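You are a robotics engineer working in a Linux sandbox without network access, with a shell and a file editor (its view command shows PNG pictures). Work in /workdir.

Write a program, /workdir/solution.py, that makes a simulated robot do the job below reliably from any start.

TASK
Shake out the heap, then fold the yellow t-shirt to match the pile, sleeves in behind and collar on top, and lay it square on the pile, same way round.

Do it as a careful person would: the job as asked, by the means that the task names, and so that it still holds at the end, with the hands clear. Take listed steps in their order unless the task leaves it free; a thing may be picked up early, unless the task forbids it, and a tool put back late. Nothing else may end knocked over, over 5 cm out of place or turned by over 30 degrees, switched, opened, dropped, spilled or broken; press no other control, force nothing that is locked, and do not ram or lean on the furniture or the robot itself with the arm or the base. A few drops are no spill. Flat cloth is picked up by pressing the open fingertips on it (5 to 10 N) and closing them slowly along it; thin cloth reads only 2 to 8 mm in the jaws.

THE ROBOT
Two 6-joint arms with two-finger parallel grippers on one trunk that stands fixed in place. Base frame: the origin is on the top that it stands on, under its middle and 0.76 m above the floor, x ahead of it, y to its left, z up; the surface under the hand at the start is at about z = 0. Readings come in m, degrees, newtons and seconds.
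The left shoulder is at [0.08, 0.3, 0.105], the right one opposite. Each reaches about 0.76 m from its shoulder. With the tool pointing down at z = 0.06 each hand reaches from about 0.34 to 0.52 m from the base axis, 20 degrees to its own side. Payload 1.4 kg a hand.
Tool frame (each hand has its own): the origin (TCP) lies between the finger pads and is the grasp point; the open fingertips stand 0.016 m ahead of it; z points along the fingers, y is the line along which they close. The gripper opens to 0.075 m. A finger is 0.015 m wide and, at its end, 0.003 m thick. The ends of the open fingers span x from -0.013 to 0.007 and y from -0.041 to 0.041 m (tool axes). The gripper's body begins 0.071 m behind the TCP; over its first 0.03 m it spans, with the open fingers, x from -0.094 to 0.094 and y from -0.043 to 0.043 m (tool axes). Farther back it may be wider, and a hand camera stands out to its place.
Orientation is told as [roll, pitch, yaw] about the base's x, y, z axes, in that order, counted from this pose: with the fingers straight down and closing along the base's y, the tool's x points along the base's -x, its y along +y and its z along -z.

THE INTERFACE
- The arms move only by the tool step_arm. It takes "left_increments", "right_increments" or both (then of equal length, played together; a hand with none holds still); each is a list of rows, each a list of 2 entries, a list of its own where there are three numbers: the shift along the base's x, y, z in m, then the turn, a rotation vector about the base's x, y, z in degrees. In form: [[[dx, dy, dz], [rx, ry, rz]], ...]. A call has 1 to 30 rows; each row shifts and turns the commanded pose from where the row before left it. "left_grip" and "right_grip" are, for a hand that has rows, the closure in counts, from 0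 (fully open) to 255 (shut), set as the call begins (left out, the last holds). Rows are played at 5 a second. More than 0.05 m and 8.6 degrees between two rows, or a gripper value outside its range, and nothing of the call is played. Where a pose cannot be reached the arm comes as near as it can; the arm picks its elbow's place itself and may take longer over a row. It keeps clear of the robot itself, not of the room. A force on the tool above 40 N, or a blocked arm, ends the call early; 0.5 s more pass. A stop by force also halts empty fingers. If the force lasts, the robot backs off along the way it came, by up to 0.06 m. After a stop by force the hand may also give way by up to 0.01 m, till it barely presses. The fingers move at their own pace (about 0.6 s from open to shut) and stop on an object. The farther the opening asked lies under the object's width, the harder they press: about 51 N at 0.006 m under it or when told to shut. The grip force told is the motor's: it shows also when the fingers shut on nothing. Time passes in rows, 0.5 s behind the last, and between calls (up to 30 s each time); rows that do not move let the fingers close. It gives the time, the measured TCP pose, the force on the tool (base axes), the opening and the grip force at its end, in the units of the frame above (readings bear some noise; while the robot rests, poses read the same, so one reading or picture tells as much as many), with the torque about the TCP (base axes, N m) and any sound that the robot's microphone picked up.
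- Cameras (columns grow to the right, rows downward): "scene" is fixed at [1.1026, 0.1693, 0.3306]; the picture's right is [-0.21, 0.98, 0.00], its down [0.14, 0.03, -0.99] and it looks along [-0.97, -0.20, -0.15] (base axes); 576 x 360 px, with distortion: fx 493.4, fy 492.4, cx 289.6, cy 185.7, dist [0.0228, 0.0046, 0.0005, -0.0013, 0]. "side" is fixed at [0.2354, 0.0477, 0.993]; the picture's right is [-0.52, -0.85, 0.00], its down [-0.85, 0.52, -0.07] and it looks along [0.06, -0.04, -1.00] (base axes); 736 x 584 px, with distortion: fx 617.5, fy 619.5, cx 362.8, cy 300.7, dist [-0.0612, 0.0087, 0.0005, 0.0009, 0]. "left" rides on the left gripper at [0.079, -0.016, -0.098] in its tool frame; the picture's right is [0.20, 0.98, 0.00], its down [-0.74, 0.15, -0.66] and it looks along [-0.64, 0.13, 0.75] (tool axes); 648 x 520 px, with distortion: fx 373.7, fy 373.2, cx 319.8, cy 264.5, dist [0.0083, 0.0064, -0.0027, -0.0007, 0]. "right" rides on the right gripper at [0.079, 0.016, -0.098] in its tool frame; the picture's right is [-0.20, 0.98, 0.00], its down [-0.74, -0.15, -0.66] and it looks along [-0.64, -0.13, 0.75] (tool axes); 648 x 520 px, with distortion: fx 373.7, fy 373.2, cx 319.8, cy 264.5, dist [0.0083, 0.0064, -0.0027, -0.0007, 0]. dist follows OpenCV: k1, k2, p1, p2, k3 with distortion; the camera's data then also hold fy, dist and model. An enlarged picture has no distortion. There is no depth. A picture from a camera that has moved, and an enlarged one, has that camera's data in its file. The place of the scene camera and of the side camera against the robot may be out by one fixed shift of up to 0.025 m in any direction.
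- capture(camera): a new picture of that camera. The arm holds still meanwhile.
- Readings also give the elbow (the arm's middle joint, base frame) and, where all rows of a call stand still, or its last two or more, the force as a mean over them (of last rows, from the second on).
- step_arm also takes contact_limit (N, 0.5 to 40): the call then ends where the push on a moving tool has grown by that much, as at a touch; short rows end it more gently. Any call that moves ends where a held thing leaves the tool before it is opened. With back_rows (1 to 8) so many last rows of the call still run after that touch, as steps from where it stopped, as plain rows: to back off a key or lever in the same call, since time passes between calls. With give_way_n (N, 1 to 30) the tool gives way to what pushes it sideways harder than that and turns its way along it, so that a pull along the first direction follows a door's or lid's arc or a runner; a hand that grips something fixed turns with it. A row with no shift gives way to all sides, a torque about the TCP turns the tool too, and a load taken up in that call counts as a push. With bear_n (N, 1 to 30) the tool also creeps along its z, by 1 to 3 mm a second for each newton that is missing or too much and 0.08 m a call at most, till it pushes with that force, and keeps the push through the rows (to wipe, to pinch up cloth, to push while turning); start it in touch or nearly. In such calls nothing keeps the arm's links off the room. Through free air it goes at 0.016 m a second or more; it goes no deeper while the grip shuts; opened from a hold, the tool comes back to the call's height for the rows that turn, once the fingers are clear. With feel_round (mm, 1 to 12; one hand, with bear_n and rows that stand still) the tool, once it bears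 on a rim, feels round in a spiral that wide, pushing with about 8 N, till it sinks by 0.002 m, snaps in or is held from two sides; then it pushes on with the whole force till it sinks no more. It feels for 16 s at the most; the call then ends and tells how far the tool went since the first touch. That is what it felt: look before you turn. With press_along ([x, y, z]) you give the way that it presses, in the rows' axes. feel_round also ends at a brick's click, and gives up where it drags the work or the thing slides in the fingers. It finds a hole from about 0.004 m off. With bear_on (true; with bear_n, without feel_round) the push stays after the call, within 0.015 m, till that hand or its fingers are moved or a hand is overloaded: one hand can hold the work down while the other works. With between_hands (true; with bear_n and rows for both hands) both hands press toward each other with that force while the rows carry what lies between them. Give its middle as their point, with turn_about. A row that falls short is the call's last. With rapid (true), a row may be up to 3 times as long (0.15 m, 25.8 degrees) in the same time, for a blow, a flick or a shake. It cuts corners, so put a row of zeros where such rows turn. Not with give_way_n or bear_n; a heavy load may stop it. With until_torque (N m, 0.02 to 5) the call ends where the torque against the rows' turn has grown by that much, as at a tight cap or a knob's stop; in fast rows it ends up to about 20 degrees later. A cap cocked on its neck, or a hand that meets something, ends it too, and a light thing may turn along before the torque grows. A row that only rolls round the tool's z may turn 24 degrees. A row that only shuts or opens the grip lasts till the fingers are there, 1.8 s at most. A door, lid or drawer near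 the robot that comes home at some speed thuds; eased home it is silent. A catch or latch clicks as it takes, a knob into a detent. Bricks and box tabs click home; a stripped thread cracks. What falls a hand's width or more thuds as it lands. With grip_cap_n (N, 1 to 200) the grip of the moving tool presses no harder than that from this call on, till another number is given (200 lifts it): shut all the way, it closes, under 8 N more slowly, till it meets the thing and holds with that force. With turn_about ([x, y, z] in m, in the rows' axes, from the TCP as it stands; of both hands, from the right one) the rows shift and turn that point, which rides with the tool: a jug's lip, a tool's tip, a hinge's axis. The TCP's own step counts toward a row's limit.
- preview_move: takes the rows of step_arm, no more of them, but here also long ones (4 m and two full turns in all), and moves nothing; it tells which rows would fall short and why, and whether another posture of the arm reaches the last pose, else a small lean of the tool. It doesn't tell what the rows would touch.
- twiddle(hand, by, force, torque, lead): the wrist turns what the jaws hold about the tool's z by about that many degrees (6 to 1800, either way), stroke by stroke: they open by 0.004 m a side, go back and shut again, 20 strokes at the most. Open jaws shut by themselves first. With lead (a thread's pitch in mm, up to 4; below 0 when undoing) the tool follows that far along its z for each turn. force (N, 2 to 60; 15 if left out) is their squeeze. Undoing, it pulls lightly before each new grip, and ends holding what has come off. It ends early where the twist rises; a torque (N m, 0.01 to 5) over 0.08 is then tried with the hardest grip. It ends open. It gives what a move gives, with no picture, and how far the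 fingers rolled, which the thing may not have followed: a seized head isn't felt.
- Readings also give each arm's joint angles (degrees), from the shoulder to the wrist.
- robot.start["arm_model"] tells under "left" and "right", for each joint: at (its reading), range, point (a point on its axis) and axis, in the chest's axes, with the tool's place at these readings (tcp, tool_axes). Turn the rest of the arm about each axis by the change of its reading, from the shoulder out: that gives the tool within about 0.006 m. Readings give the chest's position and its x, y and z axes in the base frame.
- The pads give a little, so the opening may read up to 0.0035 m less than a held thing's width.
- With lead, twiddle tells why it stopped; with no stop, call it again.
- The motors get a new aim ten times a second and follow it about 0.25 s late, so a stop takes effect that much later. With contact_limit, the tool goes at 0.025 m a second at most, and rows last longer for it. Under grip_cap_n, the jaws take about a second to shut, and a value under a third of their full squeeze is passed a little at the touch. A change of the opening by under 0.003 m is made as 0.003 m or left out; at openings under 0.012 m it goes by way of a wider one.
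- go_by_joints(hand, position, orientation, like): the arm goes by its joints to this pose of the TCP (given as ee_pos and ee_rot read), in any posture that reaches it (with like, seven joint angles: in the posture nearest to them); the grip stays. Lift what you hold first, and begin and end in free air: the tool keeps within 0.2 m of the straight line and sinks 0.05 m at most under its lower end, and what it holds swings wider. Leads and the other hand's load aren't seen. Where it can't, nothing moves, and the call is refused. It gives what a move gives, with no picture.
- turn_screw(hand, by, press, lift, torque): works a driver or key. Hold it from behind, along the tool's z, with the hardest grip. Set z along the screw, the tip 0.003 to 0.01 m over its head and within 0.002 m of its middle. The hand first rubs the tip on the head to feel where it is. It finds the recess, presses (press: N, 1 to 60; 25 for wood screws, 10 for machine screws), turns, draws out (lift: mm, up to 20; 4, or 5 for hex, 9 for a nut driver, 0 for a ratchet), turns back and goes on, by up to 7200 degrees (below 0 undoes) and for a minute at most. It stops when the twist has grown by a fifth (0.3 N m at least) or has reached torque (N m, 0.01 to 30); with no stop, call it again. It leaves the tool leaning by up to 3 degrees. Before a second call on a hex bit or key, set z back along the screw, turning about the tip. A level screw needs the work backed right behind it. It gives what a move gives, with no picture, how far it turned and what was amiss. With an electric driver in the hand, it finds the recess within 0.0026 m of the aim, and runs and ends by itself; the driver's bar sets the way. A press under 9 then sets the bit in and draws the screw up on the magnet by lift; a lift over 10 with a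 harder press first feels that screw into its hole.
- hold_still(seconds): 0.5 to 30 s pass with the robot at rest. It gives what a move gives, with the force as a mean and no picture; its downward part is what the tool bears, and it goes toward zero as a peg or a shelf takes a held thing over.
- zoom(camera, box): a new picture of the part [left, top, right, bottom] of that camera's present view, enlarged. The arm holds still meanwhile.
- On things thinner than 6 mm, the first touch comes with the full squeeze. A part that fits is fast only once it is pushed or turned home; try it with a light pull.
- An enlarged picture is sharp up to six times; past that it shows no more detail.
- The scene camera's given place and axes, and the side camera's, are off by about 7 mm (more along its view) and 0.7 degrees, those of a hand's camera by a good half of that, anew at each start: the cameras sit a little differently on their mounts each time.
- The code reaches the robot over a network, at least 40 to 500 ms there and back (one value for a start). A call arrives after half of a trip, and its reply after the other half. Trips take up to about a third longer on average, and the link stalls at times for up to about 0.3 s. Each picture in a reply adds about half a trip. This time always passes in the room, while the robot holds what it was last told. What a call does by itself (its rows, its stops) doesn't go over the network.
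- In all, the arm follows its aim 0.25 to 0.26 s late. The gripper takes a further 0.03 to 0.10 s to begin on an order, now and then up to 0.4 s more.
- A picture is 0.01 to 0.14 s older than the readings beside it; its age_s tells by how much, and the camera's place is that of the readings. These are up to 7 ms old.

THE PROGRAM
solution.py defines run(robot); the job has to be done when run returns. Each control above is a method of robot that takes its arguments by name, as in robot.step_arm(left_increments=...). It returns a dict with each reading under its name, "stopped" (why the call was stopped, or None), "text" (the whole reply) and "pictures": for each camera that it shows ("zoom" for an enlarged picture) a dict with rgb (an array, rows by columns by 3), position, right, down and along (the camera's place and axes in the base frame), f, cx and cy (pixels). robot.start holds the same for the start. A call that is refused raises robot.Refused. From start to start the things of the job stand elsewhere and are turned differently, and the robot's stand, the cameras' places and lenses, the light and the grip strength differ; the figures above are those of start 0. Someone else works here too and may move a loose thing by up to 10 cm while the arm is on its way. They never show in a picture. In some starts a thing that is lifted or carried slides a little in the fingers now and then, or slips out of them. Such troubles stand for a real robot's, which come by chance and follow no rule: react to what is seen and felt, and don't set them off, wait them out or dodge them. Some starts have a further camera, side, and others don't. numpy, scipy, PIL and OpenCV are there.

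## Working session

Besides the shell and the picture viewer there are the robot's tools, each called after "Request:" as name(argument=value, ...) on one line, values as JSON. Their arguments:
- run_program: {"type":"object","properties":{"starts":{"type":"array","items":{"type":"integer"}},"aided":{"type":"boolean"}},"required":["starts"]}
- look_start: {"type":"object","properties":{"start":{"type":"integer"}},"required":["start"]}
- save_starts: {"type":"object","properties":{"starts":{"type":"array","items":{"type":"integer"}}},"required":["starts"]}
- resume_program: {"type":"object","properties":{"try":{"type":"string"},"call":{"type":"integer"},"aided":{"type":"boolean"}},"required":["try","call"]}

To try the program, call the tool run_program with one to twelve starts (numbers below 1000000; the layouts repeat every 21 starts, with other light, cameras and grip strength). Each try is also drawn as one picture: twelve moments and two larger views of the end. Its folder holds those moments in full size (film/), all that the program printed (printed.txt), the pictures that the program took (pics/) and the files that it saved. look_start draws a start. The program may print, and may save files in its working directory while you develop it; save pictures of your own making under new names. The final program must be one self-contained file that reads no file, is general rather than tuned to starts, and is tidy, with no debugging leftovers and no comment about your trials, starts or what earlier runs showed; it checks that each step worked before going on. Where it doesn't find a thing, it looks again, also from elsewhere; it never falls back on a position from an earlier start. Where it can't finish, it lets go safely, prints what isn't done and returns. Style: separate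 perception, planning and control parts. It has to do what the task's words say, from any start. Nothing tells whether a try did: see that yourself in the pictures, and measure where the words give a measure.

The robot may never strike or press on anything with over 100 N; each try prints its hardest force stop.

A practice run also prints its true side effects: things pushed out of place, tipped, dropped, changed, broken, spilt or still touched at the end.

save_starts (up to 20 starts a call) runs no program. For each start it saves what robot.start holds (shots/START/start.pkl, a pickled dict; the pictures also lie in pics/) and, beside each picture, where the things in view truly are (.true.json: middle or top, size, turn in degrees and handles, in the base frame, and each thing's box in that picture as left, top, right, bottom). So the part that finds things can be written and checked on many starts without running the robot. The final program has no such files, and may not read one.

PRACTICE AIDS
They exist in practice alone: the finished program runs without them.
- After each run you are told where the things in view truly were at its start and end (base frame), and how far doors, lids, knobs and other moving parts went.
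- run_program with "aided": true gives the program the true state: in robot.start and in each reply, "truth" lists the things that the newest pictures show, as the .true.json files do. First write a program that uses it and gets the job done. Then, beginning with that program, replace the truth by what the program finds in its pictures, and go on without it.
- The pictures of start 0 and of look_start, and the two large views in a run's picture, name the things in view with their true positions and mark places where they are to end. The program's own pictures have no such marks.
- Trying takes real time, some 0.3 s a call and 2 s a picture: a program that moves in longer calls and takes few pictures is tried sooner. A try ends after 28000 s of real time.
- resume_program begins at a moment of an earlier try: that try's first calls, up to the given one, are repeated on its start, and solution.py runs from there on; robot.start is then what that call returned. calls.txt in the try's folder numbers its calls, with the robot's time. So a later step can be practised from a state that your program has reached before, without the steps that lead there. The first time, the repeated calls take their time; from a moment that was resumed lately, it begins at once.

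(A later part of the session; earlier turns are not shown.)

```bash
cd /workdir/dev; sed -n 520,670p src/b_perception.py; cat src/z_hooks.py
```

```text
Halved = namedtuple("Halved", "frame length flanks crooked neckline rumpled")


def find_neck(shade, frame):
    """How far the front neckline lies to the left of a frame's middle line, and how plainly it shows."""
    asides = np.arange(-0.04, 0.041, 0.002)
    strengths = [max(neckline_strength(shade, Frame(frame.world((u, aside)), frame.angle), (0,)) for u in (-0.02, 0, 0.02))
                 for aside in asides]
    return asides[np.argmax(ndimage.gaussian_filter1d(strengths, 1.5))] * (max(strengths) > FRONT_SHOWS), max(strengths)


def find_halved(scene, angle):
    """The shirt with its lower half behind its upper one, lying at about this angle: its frame, set about
    its middle as that of the pile is; its length; how far its crease runs to each side of the collar;
    how crooked that is; and how plainly the neckline shows, and wrinkles on the chest."""
    frame, lanes = Frame(scene.centre, angle).ahead(-0.12), np.arange(-0.11, 0.111, 0.005)
    for _ in range(4):
        crease = extent(scene.points, Frame(frame.origin, frame.angle - 90), 1, -lanes)
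        slope, offset = line_through(lanes, crease)
        crooked = np.percentile(np.abs(crease - offset - slope * lanes), 90)
        frame = Frame(frame.world((offset - FOLDED_LENGTH, 0)), frame.angle - math.degrees(math.atan(slope)))
        flanks = vec(*(extent(scene.points, frame, side, [FOLDED_LENGTH - 0.018])[0] for side in (1, -1)))
        frame = Frame(frame.world((0, (flanks[0] - flanks[1]) / 2)), frame.angle)
    u, t = frame.local(scene.points).T
    length = FOLDED_LENGTH - u[np.abs(t) < 0.09].min(initial=FOLDED_LENGTH) - CELL
    aside, neckline = find_neck(shade_of(scene.light, scene.shirt), frame)
    return Halved(Frame(frame.world(((FOLDED_LENGTH - length) / 2, aside)), frame.angle), length,
                  flanks.mean() + vec(-aside, aside), crooked, neckline, wrinkles_on(scene, frame, 0.2, 0.1))


def well_halved(halved, strict):
    leeway = 1 if strict else 1.5
    return (abs(halved.length - FOLDED_LENGTH) < 0.022 * leeway and halved.crooked < 0.012 * leeway
            and halved.rumpled < 0.13 * leeway and halved.flanks.min() > 0.11 and halved.neckline > FRONT_SHOWS)


def overhang(labels, places, outward):
    """How far the shirt reaches beyond these places of the pile's edge; not a number where that is
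    hidden, or where it falls short and the pile does not show in its stead."""
    steps = np.arange(-0.07, 0.071, CELL)
    probes = places[:, None] + steps[:, None] * outward
    cloth, hidden, pile = (sample(mask, probes) > 0.5 for mask in (
        opened(labels == SHIRT, 1), grown(labels == UNSEEN, 4), opened(labels >= PILE_BLUE, 1)))
    last = (cloth * np.arange(len(steps))).max(1)
    beyond = np.arange(len(steps)) - last[:, None]
    unsure = (hidden & (beyond >= 0) & (beyond < 4)).any(1) & (steps[last] < 0.01)
    unsure |= ~(pile & (beyond > 0) & (beyond < 6)).any(1) & (steps[last] < -0.012)
    return np.where(unsure, np.nan, steps[last])


Overhangs = namedtuple("Overhangs", "far near crease collar neck")
STATIONS, LANES = np.linspace(0.04, 0.2, 16), np.linspace(-0.066, 0.066, 12)


def find_overhangs(scene, pile, side):
    """How far the folded shirt's edges lie beyond those of the pile: the far side and the near one, from
    the collar on; the crease and the collar's end, from the far side on; and how far its neck lies
    toward the near side."""
    half = np.interp(STATIONS, *np.array(FOLDED[4:6]).T)
    sides = [overhang(scene.labels, pile.world(np.c_[STATIONS, sign * half]), sign * pile.axes[1]) for sign in (-side, side)]
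    ends = [overhang(scene.labels, pile.world([(u, side * t) for t in LANES]), sign * pile.axes[0])
            for u, sign in ((FOLDED_LENGTH, 1), (0.008, -1))]
    return Overhangs(*sides, *ends, side * find_neck(shade_of(scene.light, scene.labels == SHIRT), pile)[0])


def worst_of(overhangs):
    """How far a folded shirt is from lying as those of the pile do: over 1 if it is too far."""
    edges = np.abs(overhangs.far), overhangs.near, np.abs(overhangs.crease), np.abs(overhangs.collar) - 0.006
    return max(abs(overhangs.neck), *(np.sort(np.nan_to_num(edge))[-2] for edge in edges)) / 0.022


def untidiness(package, pile):
    """How far a folded shirt is from being like those of the pile and square on it: over 1 if it is too far."""
    return max(abs(package.length - FOLDED_LENGTH) / 0.025, abs(package.width - FOLDED_WIDTH) / 0.027,
               package.stray / 0.016, package.misfit / 0.008, package.bare / 0.03, abs(package.neck) / 0.03,
               package.rumpled / 0.12, norm(package.frame.world(FOLDED_MIDDLE) - pile.world(FOLDED_MIDDLE)) / 0.04,
               abs(wrap(package.frame.angle - pile.angle)) / 12)


def folded_mask(frame):
    mask = np.zeros(MAP_SHAPE, np.uint8)
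    cv2.fillPoly(mask, [np.round(cell_of(frame.world(FOLDED_OUTLINE))[:, ::-1]).astype(np.int32)], 1)
    return mask > 0


def offset_seen(scene, view, place, sag):
    """How far a close view shows the cloth near a place from where the scene has it, and the misfit left."""
    half, search, band = 60, 25, 0.008
    labels = view.laid(view.labels, scene.z + sag)
    near = np.clip(depth_in(closed(labels == SHIRT, 2)) * CELL, -band, band)
    spread = 0.03 + 0.5 * max(sample(scene.depth, place[None])[0], 0)
    weight = (~grown(labels == UNSEEN, 4) * np.where(np.abs(near) < band, 1, 0.1)
              * np.exp(-0.5 * (norm(MAP_PLACES - place) / spread) ** 2))
    row, column = np.round(cell_of(place)).astype(int)

    def window(grid, size):
        return cv2.getRectSubPix(grid.astype(np.float32), (2 * size + 1,) * 2, (float(column), float(row)))

    weight = window(weight, half)
    cost = cv2.matchTemplate(window(np.clip(scene.depth, -band, band), half + search), window(near, half),
                             cv2.TM_SQDIFF, mask=np.sqrt(weight)) / (weight.sum() + 1e-6)
    offsets = (search - np.moveaxis(np.indices(cost.shape), 0, -1)) * CELL
    best = np.unravel_index((cost + 4e-6 * np.log1p((norm(offsets) / 0.012) ** 2)).argmin(), cost.shape)
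    return offsets[best], math.sqrt(max(cost[best], 0))


class Room:
    """What is known of the table: where its top ends and where the pile and other things stand."""

    def __init__(self):
        self.labels = np.zeros(MAP_SHAPE, np.uint8)
        self.edge = self.pile = None

    def learn(self, scene):
        fresh = scene.labels != UNSEEN
        if scene.shirt is not None:
            fresh &= ~grown(scene.shirt, 4)
        self.labels[fresh] = scene.labels[fresh]
        self._measure()

    def learn_pile(self, frame):
        self.labels[folded_mask(frame)] = PILE_BLUE
        self._measure()

    def _measure(self):
        beyond = opened(closed((self.labels == OTHER) | (self.labels == SHIRT), 2), 10)
        self.edge = -depth_in(beyond) * CELL
        self.pile = -depth_in(opened(closed(self.labels >= PILE_BLUE, 3), 5)) * CELL

    def pile_place(self):
        return MAP_PLACES[self.pile < 0].mean(0) if (self.pile < 0).any() else None

    def free(self, places):
        """Whether the fingers can be set on the table at these places."""
        return (sample(self.edge, places) > 0.015) & (sample(self.pile, places) > PILE_BERTH)

    def ground(self, place):
        """The height of what cloth lies on at a place."""
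        return PILE_TOP * (sample(self.pile, place[None])[0] < -0.01)

    def cramped(self, places):
        """How badly the pile or the table's edge is in the way of fingers at these places."""
        return ((np.maximum(PILE_BERTH + 0.015 - sample(self.pile, places), 0) / 0.01) ** 2
                + (np.clip(0.03 - sample(self.edge, places), 0, 0.1) / 0.015) ** 2)

    def hazard(self, places):
        """How bad it is for cloth to lie at these places."""
        return (np.clip((0.015 - sample(self.edge, places)) / 0.03, 0, 4)
                + 1.5 * np.clip((0.015 - sample(self.pile, places)) / 0.03, 0, 2))


# ---- development hooks (not part of the final program)
import builtins, time as _time, os as _os, pickle as _pickle, traceback as _tb
def print(*a,**k):
    with open('log.txt','a') as f: builtins.print(*a,file=f)
def _r(x,n=3):
    if isinstance(x,Frame): return (_r(x.origin),round(wrap(x.angle),1))
    if isinstance(x,np.ndarray): return np.round(x,n).tolist()
    if isinstance(x,dict): return {k:_r(v,n) for k,v in x.items()}
    if isinstance(x,(tuple,list)): return [_r(v,n) for v in x]
    if isinstance(x,(float,np.floating)): return round(float(x),4)
    return x
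class _Spy:
    def __init__(s,robot): s.r=robot; s.start=robot.start; s.Refused=robot.Refused; s.n=0; s.t0=_time.time(); s.truth={}; s.t=0
    def __getattr__(s,k): return getattr(s.r,k)
    def capture(s,camera):
        r=s.r.capture(camera=camera); s.n+=1
        for t in r.get('truth') or []: s.truth[t['name']]=t
        print('[%d] pic %s'%(s.n,camera)); return r
    def step_arm(s,**k):
        l=s.r.step_arm(**k); s.n+=1; s.t=l['time_s']
        names=[f.name for f in _tb.extract_stack()]; tag=[n for n in names if n in('park','hover','pinch','carry','shake','release','peer','stroke','push')]
        o='[%d] %-7s t=%.1f w=%.0f'%(s.n,tag[-1] if tag else '',l['time_s'],_time.time()-s.t0)
        for h in HANDS:
            if h+'_increments' in k:
                R=Rotation.from_euler('xyz',l[h+'_ee_rot'],degrees=True).as_matrix()@DOWN
                o+=' |%s%d %s %s F%s g%s'%(h[0],len(k[h+'_increments']),_r(np.array(l[h+'_ee_pos'])+R@TIP),[round(v) for v in l[h+'_ee_rot']],[round(v) for v in l[h+'_wrist_force']],l[h+'_grip_width'])
        extra=[x for x in l['text'].split('\n') if x and not x.startswith(('time_s','left_','right_','chest','left joints','right joints','stops so far'))]
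        print(o.replace(', ',','),('## '+str(extra)[:400]) if extra else '',('STOPPED '+str(l['stopped'])) if l['stopped'] else ''); return l
def _watch(name,show):
    f=globals()[name]
    def g(*a,**k):
        r=f(*a,**k); print('   ',name,str(show(r,a)).replace(', ',',')); return r
    globals()[name]=g
def _mv(name):
    f=globals()[name]
    def g(*a,**k):
        t=_time.process_time(); r=f(*a,**k); m=r if r is None or isinstance(r,Move) else r[0]
        print(('    MOVE' if m else '    none'),name[5:]+('-hem' if any(x is BY_HEM for x in a) else ''),'  cpu %.1f'%(_time.process_time()-t),m and str({h[0]:_r(p[[GRIP,RELEASE]],2) for h,p in m.paths.items()}).replace(', ',','))
        return r
    globals()[name]=g
for _n in list(globals()):
    if _n.startswith("plan_") and _n!='plan_pair': _mv(_n)
    elif _n.startswith('find_') and _n not in('find_folded','find_edges','find_neck','find_overhangs') or _n in('offset_seen','roomiest','untidiness','worst_of','corrected'): _watch(_n,lambda r,a:_r(r))
_watch('find_edges',lambda r,a:_r(r[:2]))
_watch('find_overhangs',lambda r,a:[np.nan_to_num(np.round(np.array(x)*1000),nan=99).astype(int).tolist() for x in r])
_watch('suited',lambda r,a:(list(r[0]),_r(r[1])))
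_look=Eyes.look
def _look2(self,*a,**k):
    sc=_look(self,*a,**k); spy=self.robot; y=spy.truth.get('yellow t-shirt')
    print('    LOOK %d views %d area %.4f centre %s shift %s'%(spy.n,len(sc.views),sc.area,_r(sc.centre),_r(self.shift)), y and 'TRUTH c %s top %s open %s neck %s own %s'%(y['centre'],y['top_z'],y['lies_open'],y['neck'],y['own_corners']))
    im=np.zeros(MAP_SHAPE+(3,),np.uint8); best=np.zeros(MAP_SHAPE)
    for v in sc.views:
        m=np.where(v.laid(v.labels,sc.z)==UNSEEN,0,v.steepness()+(v.name=='side')); b=m>best
        im[b]=v.laid(v.rgb,sc.z,True)[b]; best[b]=m[b]
    cv2.imwrite('map_%03d.png'%spy.n,im[...,::-1]); np.savez_compressed('lab_%03d.npz'%spy.n,labels=sc.labels,z=sc.z,room=self.room.labels)
    if spy.t>MAX_T: raise Unfinished('dev time limit')
    return sc
Eyes.look=_look2
_rel=Arms.release
def _rel2(self,hands,*a):
    spy=self.robot
    if PRE_SIDE and 'side' in spy.start['pictures']:
        v=View('side',spy.capture('side')['pictures']['side']); cv2.imwrite('pre_%03d.png'%spy.n,v.laid(v.rgb,CLOTH_Z,True)[...,::-1])
    if PRE_SCENE: spy.capture('scene')
    return _rel(self,hands,*a)
Arms.release=_rel2
_shk=Arms.shake
def _shk2(self,hands):
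    r=_shk(self,hands)
    if PRE_SCENE: self.robot.capture('scene')
    return r
Arms.shake=_shk2
_cry=Arms.carry
def _cry2(self,paths):
    r=_cry(self,paths)
    if PRE_SCENE and 0.13<next(iter(paths.values()))[-1][2]<ALOFT_MAX:
        self.robot.capture('scene'); y=self.robot.truth.get('yellow t-shirt'); print('    ALOFT',y and (y['own_corners'],y['neck']))
    return r
Arms.carry=_cry2
ALOFT_MAX=0.3; PRE_SCENE=True; PRE_SIDE=False
MAX_T=300
_run=run
def run(robot):
    robot.start.setdefault('pictures',{})
    key='scene' in robot.start['pictures'] and str(robot.start['left_ee_pos'])+str(robot.start['right_ee_pos'])+str(np.round(robot.start['pictures']['scene']['position'],4).tolist())
    v=VARIANTS.get(key,{}); globals().update({k:eval(x) if isinstance(x,str) else x for k,x in v.items()}); print('variant',v,_os.getcwd())
    spy=_Spy(robot)
    try: _run(spy)
    except Exception: print(_tb.format_exc())
    for cam in ('scene',): spy.capture(cam)
    print('END',_r({k:{a:b for a,b in t.items() if a!='box'} for k,t in spy.truth.items() if 'shirt' in k}))
```

```bash
cd /workdir/dev; cat src/c_planning.py
```

```text
# ======================================================================================
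# Planning
# ======================================================================================
# A waypoint is (x, y, z, heading, tilt, roll) of the fingertips. A leg is one hand's waypoints from
# its grip to where it lets go; a path is a leg in small steps, with two more before it and after it.

# One pinch with one or both hands and what follows it. aloft: what is done at the paths' top;
# rides: the paths belong to the cloth, and go along if it is found a little off; z: where its edges end;
# thick: the least that the fingers should then hold; flips: whether it turns the shirt over.
Move = namedtuple("Move", "paths opening aloft rides z thick flips", defaults=[0, False])
GO_ON, REST, SHAKE, AIM = range(4)

GRIP, RELEASE = 2, -3                       # where a path takes the cloth and where it lets go
HOVER, ARM_GAP, FEASIBLE = 0.05, 0.03, 9
LAY_X = 0.15
FAR_REACH = ((0.12, 0.18, 0.25, 0.31, 0.38), (0.778, 0.776, 0.762, 0.738, 0.705))   # by height
ASLANT, SPLAY = 40, 30
TWO_LAYERS = 0.003

# Halving: where the hands take the shirt, and their way down as (u, z, lean).
WAIST, WAIST_HALF, WAIST_BITE = 0.222, 0.112, 0.034
HALVING = ((-0.02, 0.24, 5), (-0.005, 0.205, 10), (0.07, 0.16, 15), (0.15, 0.08, 20), (0.195, 0.035, 25), (0.212, 0.014, 25))

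# Wrapping: where the hands take the halved shirt and leave it, and their way down as (distance across
# the pile from where they leave it, distance toward the collar, height over the pile, lean).
# Where the arms cannot go the whole distance across, they lead by a share of what is missing further up.
FLANK_U, FLANK_HALF, FLANK_LINE, FLANK_END, FLANK_BITE = 0.1225, 0.07, 0.087, 0.07, 0.055
WRAPPING = ((-0.02, 0.028, 0.335, 30), (0.03, 0.028, 0.27, 30), (0.09, 0.028, 0.205, 30), (0.185, 0.028, 0.165, 30),
            (0.185, 0.028, 0.135, 30), (0.135, 0.016, 0.095, 30), (0.055, 0.004, 0.05, 40), (0, 0.004, 0.021, 45))
LEAD = 0.55
AIM_GAIN, AIM_LIMITS = 0.7, np.array([(0.035, 0.025), (0.03, 0.06), (0.03, 0.06)])

# How two hands take an edge of the open shirt. inset: from the given places, toward each other;
# margin: how far within the edge the outer fingertip stands; turn: the heading against the way into
# the cloth; slack: how much nearer the hands then come.
Hold = namedtuple("Hold", "inset opening margin turn slack")
BY_TOP, BY_SLEEVES = Hold(0, 0.04, 0.01, 0, 0.01), Hold(0, 0.036, -0.002, 0, 0.004)
BY_HEM = Hold(0.018, 0.044, -0.008, 80, -0.004)

COLLAR_FIRST = BODY_FILLING[::3] * (1, 1.2)   # the room that the open shirt needs, from its near edge
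HEM_FIRST = (SHIRT_LENGTH, 0) - COLLAR_FIRST


def way(xy, z, heading, tilt=0.0, roll=0.0):
    return vec(xy[0], xy[1], z, heading, tilt, roll)


def waypoint_of(xy, z, turn, heading):
    """The waypoint of a tool that is turned so from straight down, with its heading counted near this one."""
    yaw, pitch, roll = Rotation.from_matrix(turn).as_euler("ZYX", degrees=True)
    return way(xy, z, heading + wrap(yaw - heading), -pitch, roll)


def pointing(xy, z, toward, lean, heading):
    """The waypoint of a tool with this heading that is then leant toward a direction."""
    return waypoint_of(xy, z, about(2, toward) @ about(1, -lean) @ about(2, heading - toward), heading)


def pose_of(waypoint):
    return Pose(waypoint[:3], attitude(*waypoint[3:]))


def raised(waypoint, by):
    return waypoint + vec(0, 0, by, 0, 0, 0)


def backed(hand, waypoint, up):
    """The waypoint raised, and moved away from the arm's foot if it is close to it."""
    out = max(up - HOVER, 0) * np.clip((0.26 - norm(waypoint[:2] - BASE[hand])) / 0.1, 0, 1)
    return waypoint + way(out * unit(bearing(hand, waypoint)), up, 0)


def withdrawn(hand, waypoint, up):
    """The waypoint raised, and drawn back out of the cloth the way that the fingers lean."""
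    return backed(hand, waypoint - way(0.03 * pose_of(waypoint).rot[:2, 2], 0, 0), up)


def heading_for(hand, place, heading):
    """The same heading, counted so that the wrist reaches it without passing its stop."""
    return bearing(hand, place) + wrap(heading - bearing(hand, place))


def level_grip(hand, place, heading, slack, z=0.0, wished_tilt=0.0):
    """The waypoint that sets both fingertips on a place with about this heading, and its cost."""
    turn, tilt = np.meshgrid(np.arange(-slack, slack + 1, 5), np.arange(-40, 41, 2))
    heading = heading_for(hand, place, heading) + turn
    rot = attitude(heading, tilt)
    cost = (np.abs(tilt - wished_tilt) + 1.2 * np.abs(turn) + 0.1 * np.abs(heading - bearing(hand, place))
            + 25 * sum(strain(hand, at(place, z + up), rot) for up in (0, 0.03)))
    best = np.unravel_index(cost.argmin(), cost.shape)
    return way(place, z, heading[best], tilt[best]), cost[best]


def paced(legs, step):
    """The hands' legs, filled in so that no step is longer than this or turns by much."""
    legs = np.array(list(legs.values()))
    paths = [legs[:, 0]]
    for start, end in zip(legs.swapaxes(0, 1), legs.swapaxes(0, 1)[1:]):
        count = math.ceil(max(norm((end - start)[:, :3]).max() / step, norm((end - start)[:, 3:]).max() / 8, 0.1))
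        paths += list(np.linspace(start, end, count + 1)[1:])
    return np.stack(paths, 1)


def trouble(hands, paths, room):
    """For each moment of the hands' paths, how badly the arms are strained, or in each other's or the pile's way."""
    total, arms = 0, []
    for hand, path in zip(hands, paths):
        tip, rot = path[..., :3], attitude(*np.moveaxis(path[..., 3:], -1, 0))
        arms.append(balls(hand, tip, rot))
        stretched = np.interp(tip[..., 2], (0.02, 0.08), (44, 28)) - joints_for(hand, tip, rot)[0][..., 2]
        gripper = arms[-1][..., -len(GRIPPER_BERTHS):, :]
        on_pile = np.minimum(0.015 - sample(room.pile, gripper[..., :2]), PILE_TOP - gripper[..., 2]) + GRIPPER_BERTHS
        total = (total + strain(hand, tip, rot) ** 2 + np.maximum(stretched / 2, 0) ** 2
                 + (np.maximum(200 * on_pile, 0) ** 2).sum(-1))
    if len(arms) == 2:
        gaps = norm(arms[0][..., None, :] - arms[1][..., None, :, :]) - BALL_RADII[:, None] - BALL_RADII
        total = total + (np.maximum(300 * (ARM_GAP - gaps), 0) ** 2
                         + np.maximum(60 * (2 * ARM_GAP - gaps), 0) ** 2).sum((-1, -2))
    return total


def suited(legs, step, room, slack=8):
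    """Paths along the legs, with the tools turned and leant as little as keeps them out of trouble, and
    what that costs. The fingertips stay level at the grip, and turn there by about the slack at most."""
    wished = np.array([[backed(hand, path[0], 0.13), backed(hand, path[0], HOVER), *path,
                        withdrawn(hand, path[-1], 0.04), withdrawn(hand, path[-1], 0.11)]
                       for hand, path in zip(legs, paced(legs, step))])
    hands, count = wished.shape[:2]
    weights = np.tile((0.03, 0.02, 0.02), (count, 1))
    weights[GRIP] = 1.5 / slack, 0.03, 2
    probes = np.vstack([np.zeros(3 * hands), 0.05 * np.eye(3 * hands)]).reshape(-1, hands, 1, 3).swapaxes(0, 1)

    def changed(turns):
        return np.concatenate([np.zeros_like(turns), turns], -1)

    def cost(x):
        turns = x.reshape(hands, count, 3)
        troubles = trouble(legs, wished[:, None] + changed(turns[:, None] + probes), room)
        slope = (troubles[1:] - troubles[0]).reshape(hands, 3, count).swapaxes(1, 2) / 0.05
        bend = np.diff(turns, axis=1)
        return (troubles[0].sum() + ((weights * turns) ** 2).sum() + 0.02 * (bend ** 2).sum(),
                (slope + 2 * weights ** 2 * turns - 0.04 * np.diff(bend, axis=1, prepend=0, append=0)).ravel())

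    size = hands * count * 3
    best = optimize.minimize(cost, np.zeros(size), jac=True, method="L-BFGS-B", bounds=[(-80, 80)] * size,
                             options={"maxiter": 80, "ftol": 1e-4})
    paths = wished + changed(best.x.reshape(hands, count, 3))
    return dict(zip(legs, paths)), best.fun / count + math.sqrt(trouble(legs, paths, room).max())


def best_paths(options, step, room, slack=8):
    """The paths for the best of some (cost, legs), or None if the arms can follow none of them."""
    best = (math.inf, None)
    for cost, legs in sorted(options, key=lambda option: option[0]):
        if cost + 2.5 < best[0]:
            paths, effort = suited(legs, step, room, slack)
            if effort < FEASIBLE and cost + effort < best[0]:
                best = (cost + effort, paths)
    return best[1]


def standing_by(hand, path):
    """A pose in which an idle hand keeps clear of the other arm on its path."""
    other = balls(OTHER_HAND[hand], path[:, :3], attitude(*path[:, 3:].T))
    poses = [links(hand, LOOK_JOINTS[hand] + (SIDE[hand] * out, 0, -up, 0, 0, 0))[-1] for out, up in ((0, 0), (10, 35))]
    return max(poses, key=lambda pose: min(clearance(balls(hand, *pose), other).min(), 0.08))


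def viewpoint(hand, target, distance):
    """A pose from which the hand's camera looks as steeply as it can at a point, between the fingers."""
    heading, spin, slant = (g.ravel() for g in np.meshgrid(np.arange(0, 360, 10), np.arange(-180, 180, 15),
                                                           np.arange(0, 51, 5)))
    rots = about(2, heading) @ about(1, -slant) @ about(2, spin) @ attitude(0, -CAMERA_SLANT)
    sight = rots @ about(1, -CAMERA_SLANT) @ vec(0, 0, 1)
    tips = target - distance * sight - rots @ CAMERA
    q = joints_for(hand, tips, rots)[0]
    cost = (slant + 25 * strain(hand, tips, rots, 0.11) + 0.05 * np.abs(q - LOOK_JOINTS[hand]).sum(1)
            + 1000 * np.maximum(0.11 - tips[:, 2], 0))
    return Pose(tips[cost.argmin()], rots[cost.argmin()]), cost.min()


def awkward(hand, places):
    """How badly a hand gets at places on the table: too near its foot or the post, or too far."""
    reach = norm(places - BASE[hand])
    return ((np.maximum(0.2 - reach, 0) / 0.02) ** 2 + (np.maximum(reach - 0.56, 0) / 0.06) ** 2
            + (np.maximum(0.18 - norm(places - POST), 0) / 0.02) ** 2)


def roomiest(room, footprint, wished, handled):
    """The frame near the wished one in which a footprint lies best on the free table, with the
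    places that the hands must get at (hand, u, t) clear of the pile and well in reach."""
    best = (math.inf, wished)
    shifts = np.stack(np.meshgrid(np.arange(-0.06, 0.061, 0.01), np.arange(-0.16, 0.161, 0.01)), -1).reshape(-1, 2)
    for turn in range(-30, 31, 3):
        frame = Frame(wished.origin, wished.angle + turn)
        cost = 10 * room.hazard(frame.world(footprint) + shifts[:, None]).mean(1)
        cost += (turn / 45) ** 2 + ((shifts / (0.08, 0.2)) ** 2).sum(1)
        for hand, *place in handled:
            places = frame.world(place) + shifts
            cost += awkward(hand, places) + room.cramped(places)
        if cost.min() < best[0]:
            best = (cost.min(), Frame(frame.origin + shifts[cost.argmin()], frame.angle))
    return best[1]


def bite(scene, place, heading, opening, room=None, margin=0.01):
    """The place nearest to this one where both open fingertips stand on the cloth by the margin, and
    on the room's free table if that is given."""
    places = place + (np.moveaxis(np.indices((61, 61)), 0, -1).reshape(-1, 2) - 30) * CELL
    depth = np.minimum(*(sample(scene.depth, places + side * opening / 2 * unit(heading + 90)) for side in (1, -1)))
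    cost = norm(places - place) + 5 * np.maximum(margin - depth, 0)
    return places[(cost + (~room.free(places) if room else 0)).argmin()]


def plan_draw(scene, room, corners, favoured, aloft):
    """Lifts the shirt by one of its corners, rather by one in the favoured direction, and draws it out
    across the table."""
    strip = filling([(0, -0.06), (0.1, -0.08), (0.47, -0.08), (0.47, 0.09), (0.1, 0.09), (0, 0.03)], 0.02)
    lay = roomiest(room, strip, Frame((0.32, -0.235), 90), [("right", 0, 0), ("right", 0.1, 0.06), ("left", 0.38, 0.085)])
    middle, top, near, end = lay.world([(0.3, 0), (0.46, 0), (0.05, 0), (0, 0)])
    options = []
    for corner in corners:
        along, across = sorted(corner.edges, key=lambda e: abs(wrap(e - angle_of(scene.centre - corner.place))))
        place = corner.place + 0.015 * unit(along) + 0.022 * unit(across)
        if not (room.ground(place) or room.free(place[None])[0]):
            continue
        for hand, turn in (("right", 0), ("left", 180)):
            grip, cost = level_grip(hand, place, along + turn, 40, room.ground(place))
            heading = heading_for(hand, end, lay.angle + turn)
            leg = [grip, raised(grip, 0.025), way((place + middle) / 2, 0.3, (grip[3] + heading) / 2)]
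            leg += [pointing(xy, highest(hand, xy, z), bearing(hand, xy), 84, heading) for xy, z in ((middle, 0.55), (top, 0.5))]
            leg += [way(near, 0.07, heading), way(end, 0.015, heading)]
            merit = corner.merit + (place - scene.centre) @ favoured - cost / 150 - 0.2 * (hand == "left")
            options.append((-10 * merit, {hand: leg}))
    paths = best_paths(options, 0.049, room, 20)
    return paths and Move(paths, 0.04, aloft, False, CLOTH_Z)


def widened(scene, hem):
    """The hem's ends, taken round its corners where these are blunt."""
    frame = Frame(hem.ends.mean(0), angle_of(hem.ends[0] - hem.ends[1]) - 90)
    u, t = frame.local(scene.border).T
    wished = max(norm(hem.ends[0] - hem.ends[1]), 0.29) / 2
    return np.array([scene.border[(np.minimum(side * t, wished) - 0.5 * u - (u > 0.03)).argmax()] for side in (1, -1)])


def flank_edges(scene, hem):
    """For each side of a shirt that lies at full length: its shoulder's end and its hem's corner, and the
    angle at which to lay it down so that the hands get at the hem next. The handier side comes first."""
    frame = Frame(hem.ends.mean(0), angle_of(hem.ends[0] - hem.ends[1]) - 90)
    border = frame.local(scene.border)
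    left, right = sorted((np.array([scene.border[norm(border - (border[:, 0].max() - 0.05, side * 0.16)).argmin()], end])
                          for side, end in zip((1, -1), hem.ends)), key=lambda places: -places[:, 1].mean())
    return [(left, 25), (right, -25)][::1 if frame.axes[0].prod() > 0 else -1]


def outer_ends(scene, room, inward, bias, run):
    """Places near the two ends of the edge from which the cloth lies in this direction, so far along that
    edge from its corners: left and right, looking into the cloth. The bias is how much more a corner
    counts for lying far back than far aside."""
    frame, border = Frame(scene.centre, inward), scene.border[room.free(scene.border)]
    if not len(border):
        border = scene.border
    return np.array([border_place(scene, border[(frame.local(border) @ (-bias, side)).argmax()],
                                  vec(-0.5, -side) @ frame.axes, run) for side in (1, -1)])


def end_edges(scene, room):
    """Pairs of places near the ends of the shirt's near edge, where its sleeves lie once it is drawn out."""
    ends = outer_ends(scene, room, 0, 0.7, 0.035)
    return [ends, ends + (0.02, 0), outer_ends(scene, room, 0, 0.7, 0.07)]


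def sleeve_edges(scene, room, down):
    """Pairs of places on the sleeves or the shoulders of a shirt whose hem lies in this direction."""
    wide = norm(np.subtract(*outer_ends(scene, room, down, 0.5, 0))) > 0.36
    return [outer_ends(scene, room, down, 0.5, run) for run in (0.03 * wide, 0.06)]


def tip_edges(scene, room):
    """The shirt's farthest tip with each end of its near edge, the longer pair first. If the ends are
    opposite corners of the shirt, these are neighbouring ones."""
    ends = end_edges(scene, room)[0]
    tip = scene.border[(scene.border @ unit(angle_of(ends[0] - ends[1]) - 90)).argmax()]
    return [np.array([tip, end]) for end in sorted(ends, key=lambda end: -norm(end - tip))]


def edge_grips(scene, room, edges, hold, least):
    """The two hands' grips at places of the shirt's edge, the left hand's and the right one's, and half
    the distance at which they then hold it. None if they cannot get at them or that is under the least."""
    across = angle_of(edges[0] - edges[1]) - 90
    inset = hold.inset * np.interp(norm(edges[0] - edges[1]), (0.25, 0.29), (0.6, 1))
    grips = {}
    for hand, edge in zip(HANDS, edges):
        edge = edge + inset * unit(across - SIDE[hand] * 90)
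        heading = level_grip(hand, edge, across - SIDE[hand] * hold.turn, 60)[0][3]
        grips[hand] = level_grip(hand, bite(scene, edge, heading, hold.opening, room, hold.margin), heading, 10)[0]
    half = (norm(grips["left"][:2] - grips["right"][:2]) - hold.slack) / 2
    if half < least or abs(wrap(across)) > 125 or not room.free([grip[:2] for grip in grips.values()]).all():
        return None
    return grips, half


def below_collar(half):
    """How far below the collar's tips hands hold the top edge, at this distance from its middle."""
    return 0.014 + np.interp(half, *np.array(TOP_EDGE + SLEEVE[1:3]).T[::-1])


def station(lay, half, choose, radius):
    """Where along a frame the least, the mean or the most of the hands' reaches, as chosen, is the radius."""
    return min(np.arange(0.1, 0.65, 0.005), key=lambda u: abs(
        choose([norm(lay.world((u, SIDE[hand] * half)) - BASE[hand]) for hand in HANDS]) - radius))


def plan_shake(scene, room, edges, hold, angle=0):
    """Lifts the shirt by two places of an edge, shakes it out and draws it onto the table toward the
    robot, at about this angle. None if the hands cannot get at the places."""
    found = edge_grips(scene, room, edges, hold, 0.098)
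    if found is None:
        return None
    grips, half = found
    if hold == BY_HEM:
        depth, footprint, later, last_leans = 0.012, HEM_FIRST, (0.4, 0.085), (15, 15)
    else:
        depth, footprint, later, last_leans = below_collar(half), COLLAR_FIRST, (0.42, 0.13), (6, -15)
    handled = [(hand, u, SIDE[hand] * t) for hand in HANDS for u, t in ((depth, half), (WAIST, 0.1), later)]
    lay = roomiest(room, footprint, Frame((0.35, 0), angle).ahead(LAY_X - 0.35), handled)
    hanging = SHIRT_LENGTH - depth + 0.025
    aloft = station(lay, half, min, 0.37)
    far = station(lay, half, max, SHOULDER[0] + math.sqrt((FULL_REACH - 0.015) ** 2 - (hanging - SHOULDER[1]) ** 2))
    stations = ((aloft - 0.03, 0.25, 35), (aloft, 0.5, 84), (far, hanging, 84), (depth + 0.13, 0.13, last_leans[0]),
                (depth + 0.025, 0.065, last_leans[1]), (depth, 0.014, last_leans[1]))
    legs = {hand: [grip, raised(grip, 0.025)]
            + [pointing(lay.world((u, SIDE[hand] * half)), z, lay.angle, lean, lay.angle - SIDE[hand] * hold.turn)
               for u, z, lean in stations] for hand, grip in grips.items()}
    paths = best_paths([(0, legs)], 0.047, room, 20)
    flips = bool((scene.centre - edges[0]) @ unit(angle_of(edges[0] - edges[1]) - 90) < 0)
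    return paths and Move(paths, hold.opening, SHAKE, False, CLOTH_Z, flips=flips)


def reaching(hand, place, z, heading, lean):
    """The waypoint of a tool with this heading that leans as wished (a vector on the table, in
    degrees), and besides away from the arm's foot by as much as the arm needs to get there."""
    leans = lean + np.arange(0, 130, 4)[:, None] * unit(bearing(hand, place))
    toward, amount = np.degrees(np.arctan2(leans[:, 1], leans[:, 0])), np.minimum(norm(leans), 84)
    q = joints_for(hand, at(place, z), about(2, toward) @ about(1, -amount) @ attitude(heading - toward))[0]
    best = (np.minimum(q[:, 2], 42) + np.minimum(80 - np.abs(q[:, 3]), 0) - 0.01 * np.arange(len(leans))).argmax()
    return pointing(place, z, toward[best], amount[best], heading)


def between(start, end):
    """Frames from one to another, both included, that turn by little from each to the next."""
    twist = wrap(end.angle - start.angle)
    return [Frame(start.origin + share * (end.origin - start.origin), start.angle + share * twist)
            for share in np.linspace(0, 1, 2 + int(abs(twist) / 30))]


def within_reach(places, z, back):
    """The hands' places at a height, shifted so that neither is too near its arm's foot or too far. Low
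    down they only give way in the direction back, and only in that does one go a little without the other."""
    nearest = np.interp(z, (0.25, 0.32, 0.38), (0.17, 0.21, 0.225))
    farthest = np.interp(z, *FAR_REACH)
    shifts = {hand: np.zeros(2) for hand in HANDS}
    for hand in 4 * HANDS * int(z > 0.12):
        place = places[hand] + shifts[hand]
        reach, outward = norm(place - BASE[hand]), unit(bearing(hand, place))
        shifts[hand] += (np.clip(reach, nearest, farthest) - reach) * outward if z > 0.25 else (
            back * max(reach - farthest, 0) * max(-outward @ back, 0))
        alone = np.clip((shifts[hand] - shifts[OTHER_HAND[hand]]) @ back, -0.03, 0.03)
        shifts[OTHER_HAND[hand]] = shifts[hand] - alone * back
    return {hand: places[hand] + shifts[hand] for hand in HANDS}


def plan_pair(room, source, half, stations):
    """Paths that take the cloth at two places abreast of a frame, so far from its middle line, and bring
    that frame through stations: (frame, height, the fingers' lean toward its back). None if the arms cannot."""
    if not room.free(source.world([(0, half), (0, -half)])).all():
        return None
    splay = SPLAY * (0.13 - half) / 0.085

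    def leg(hand, side, turn):
        def places(frame):
            return {hand: frame.world((0, side * half)), OTHER_HAND[hand]: frame.world((0, -side * half))}

        heading = heading_for(hand, places(source)[hand], source.angle + turn)
        onward = [reaching(hand, within_reach(places(frame), z, frame.axes[0])[hand], z,
                           heading + wrap(frame.angle - source.angle), vec(-lean, -side * splay) @ frame.axes)
                  for frame, z, lean in stations]
        grip = level_grip(hand, places(source)[hand], heading, 15, 0, np.clip(onward[0][4], -30, 30))[0]
        return np.array([grip, raised(grip, 0.025)] + onward)

    options = []
    for side in (1, -1):
        for legs in itertools.product(*([leg(hand, side * SIDE[hand], turn) for turn in (90, -90)] for hand in HANDS)):
            options.append((np.sqrt(trouble(HANDS, np.array(legs), room)).mean(), dict(zip(HANDS, legs))))
    options.sort(key=lambda option: option[0])
    return best_paths([(0, legs) for rough, legs in options[:3] if rough < min(options[0][0] + 30, 60)], 0.035, room, 12)


def plan_halve(room, laid, goal):
    """Takes the open shirt at two places across its middle, lifts it till both halves hang, and draws it
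    down onto the table, ends first, so that it lies at the goal with its lower half behind."""
    source = laid.frame.ahead(WAIST)
    stations = [(source.ahead(-0.05), 0.11, 0)]
    stations += [(frame, HALVING[0][1], 5) for frame in between(source.ahead(-0.15), goal.ahead(HALVING[0][0]))]
    stations += [(goal.ahead(u), z, lean) for u, z, lean in HALVING[1:]]
    halves = np.arange(min(WAIST_HALF, laid.waist - 0.022), 0.06, -0.005)
    half = next((t for t in halves if room.free(source.world([(0, t), (0, -t)])).all()), 0.06)
    paths = plan_pair(room, source, half, stations)
    return paths and Move(paths, WAIST_BITE, REST, True, HALVED_Z)


def flank(frame, side, t):
    """The frame on a halved shirt's side fold, so far from its middle line, that looks outward."""
    return Frame(frame.world((FLANK_U, side * t)), frame.angle + side * 90)


def near_side(pile):
    """The side of the pile that faces the robot."""
    return min((1, -1), key=lambda side: norm(flank(pile, side, 0.1).origin))


def plan_wrap(room, halved, pile):
    """Takes the halved shirt on the line of one side's fold and lifts it till it hangs. Lays the other
    side on the pile, the body back over that, and the held side behind the body as it comes down."""
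    side = near_side(pile)
    source = flank(halved.frame, side, FLANK_LINE)
    farthest = flank(pile, side, FLANK_END - max(WRAPPING)[0]).world([(0, FLANK_HALF), (0, -FLANK_HALF)])
    missing = max(min(max(norm(farthest[::order] - list(BASE.values()))) for order in (1, -1)) - max(FAR_REACH[1]), 0)
    for share in (1, 0.75, 0.5):
        down = [(flank(pile.ahead(-u), side, FLANK_END - share * (d + LEAD * missing * (z > 0.2))), PILE_TOP + z, lean)
                for d, u, z, lean in WRAPPING]
        stations = [(source.ahead(-0.05), 0.11, 0), (source.ahead(-0.12), 0.26, 10)]
        stations += [(frame, *down[0][1:]) for frame in between(source.ahead(-0.14), down[0][0])] + down[1:]
        paths = plan_pair(room, source, FLANK_HALF, stations)
        if paths:
            return Move(paths, FLANK_BITE, AIM, False, PILE_TOP + FOLDED_Z, TWO_LAYERS)
    return None


def halves_of(*edges):
    """The mean of what is seen in each half of some edges. The other half's stands in for a hidden one."""
    seen = [half[np.isfinite(half)] for half in np.split(np.array(edges), 2, axis=1)]
    return vec(*(half.mean() if len(half) > 2 else np.concatenate(seen + [[0]]).mean() for half in seen))


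def corrected(aim, overhangs):
    """The aim for laying the shirt once more, after it came down with these overhangs. An aim is three
    shifts (along the pile, toward the near side): of the whole way down, and of its upper part alone
    for the hand at the collar's end and for the one at the crease."""
    far_ahead, near_ahead = halves_of(overhangs.crease, overhangs.crease, -overhangs.collar)
    whole = vec(-near_ahead, -overhangs.neck)
    across = 2 * (halves_of(overhangs.far - 0.004) - whole[1])
    across = across.mean() + np.clip(across - across.mean(), -0.012, 0.012)
    change = np.vstack([whole, np.c_[[2 * (near_ahead - far_ahead)] * 2, across]])
    return np.clip(aim + AIM_GAIN * change, -AIM_LIMITS, AIM_LIMITS)


def aimed(paths, room, pile, aim):
    """The hands' way down onto the pile, shifted by as much of an aim as the arms allow."""
    axes, planned = pile.axes * [[1], [near_side(pile)]], np.array(list(paths.values()))
    shifts = np.zeros_like(planned)
    for path, shift in zip(planned, shifts):
        upper = np.interp(path[:, 2] - PILE_TOP, (0.06, 0.13), (0, 1))[:, None]
        shift[:, :2] = (aim[0] + upper * aim[2 if pile.local(path[-1, :2])[0] > FLANK_U else 1]) @ axes
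    for i, tips in enumerate((planned + shifts).swapaxes(0, 1)):
        reached = within_reach(dict(zip(paths, tips[:, :2])), tips[0, 2], axes[1])
        shifts[:, i, :2] = [reached[hand] - path[i, :2] for hand, path in paths.items()]
    shares = np.linspace(1, 0, 5)
    troubles = trouble(paths, planned[:, None] + shares[:, None, None] * shifts[:, None], room)
    share = ndimage.minimum_filter1d(shares[(troubles < troubles[-1] + 20).argmax(0)], 3)
    return dict(zip(paths, planned + share[:, None] * shifts))


def parted(paths):
    """The hands' paths up to the end of their highest stretch, and from there on."""
    heights = next(iter(paths.values()))[:, 2]
    top = np.flatnonzero(heights > heights.max() - 0.001)[-1]
    return ({hand: path[part] for hand, path in paths.items()} for part in (slice(top + 1), slice(top, None)))


def backward(paths):
    return {hand: path[-2::-1] for hand, path in paths.items()}


def halving_place(room, laid):
    """A frame for the halved shirt on the table, aslant so that the hands get at either side's fold."""
    angle = 180 - ASLANT if abs(wrap(laid.frame.angle)) > 90 else ASLANT
    footprint = filling(mirrored([(0, 0.1), (0.05, 0.2), (FOLDED_LENGTH, 0.17)]), 0.02)
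    handled = [(hand, FLANK_U + end * FLANK_HALF, side * FLANK_LINE) for hand in HANDS for side in (1, -1) for end in (1, -1)]
    return roomiest(room, footprint, Frame((0.36, 0), angle).ahead(-0.12), handled)
```

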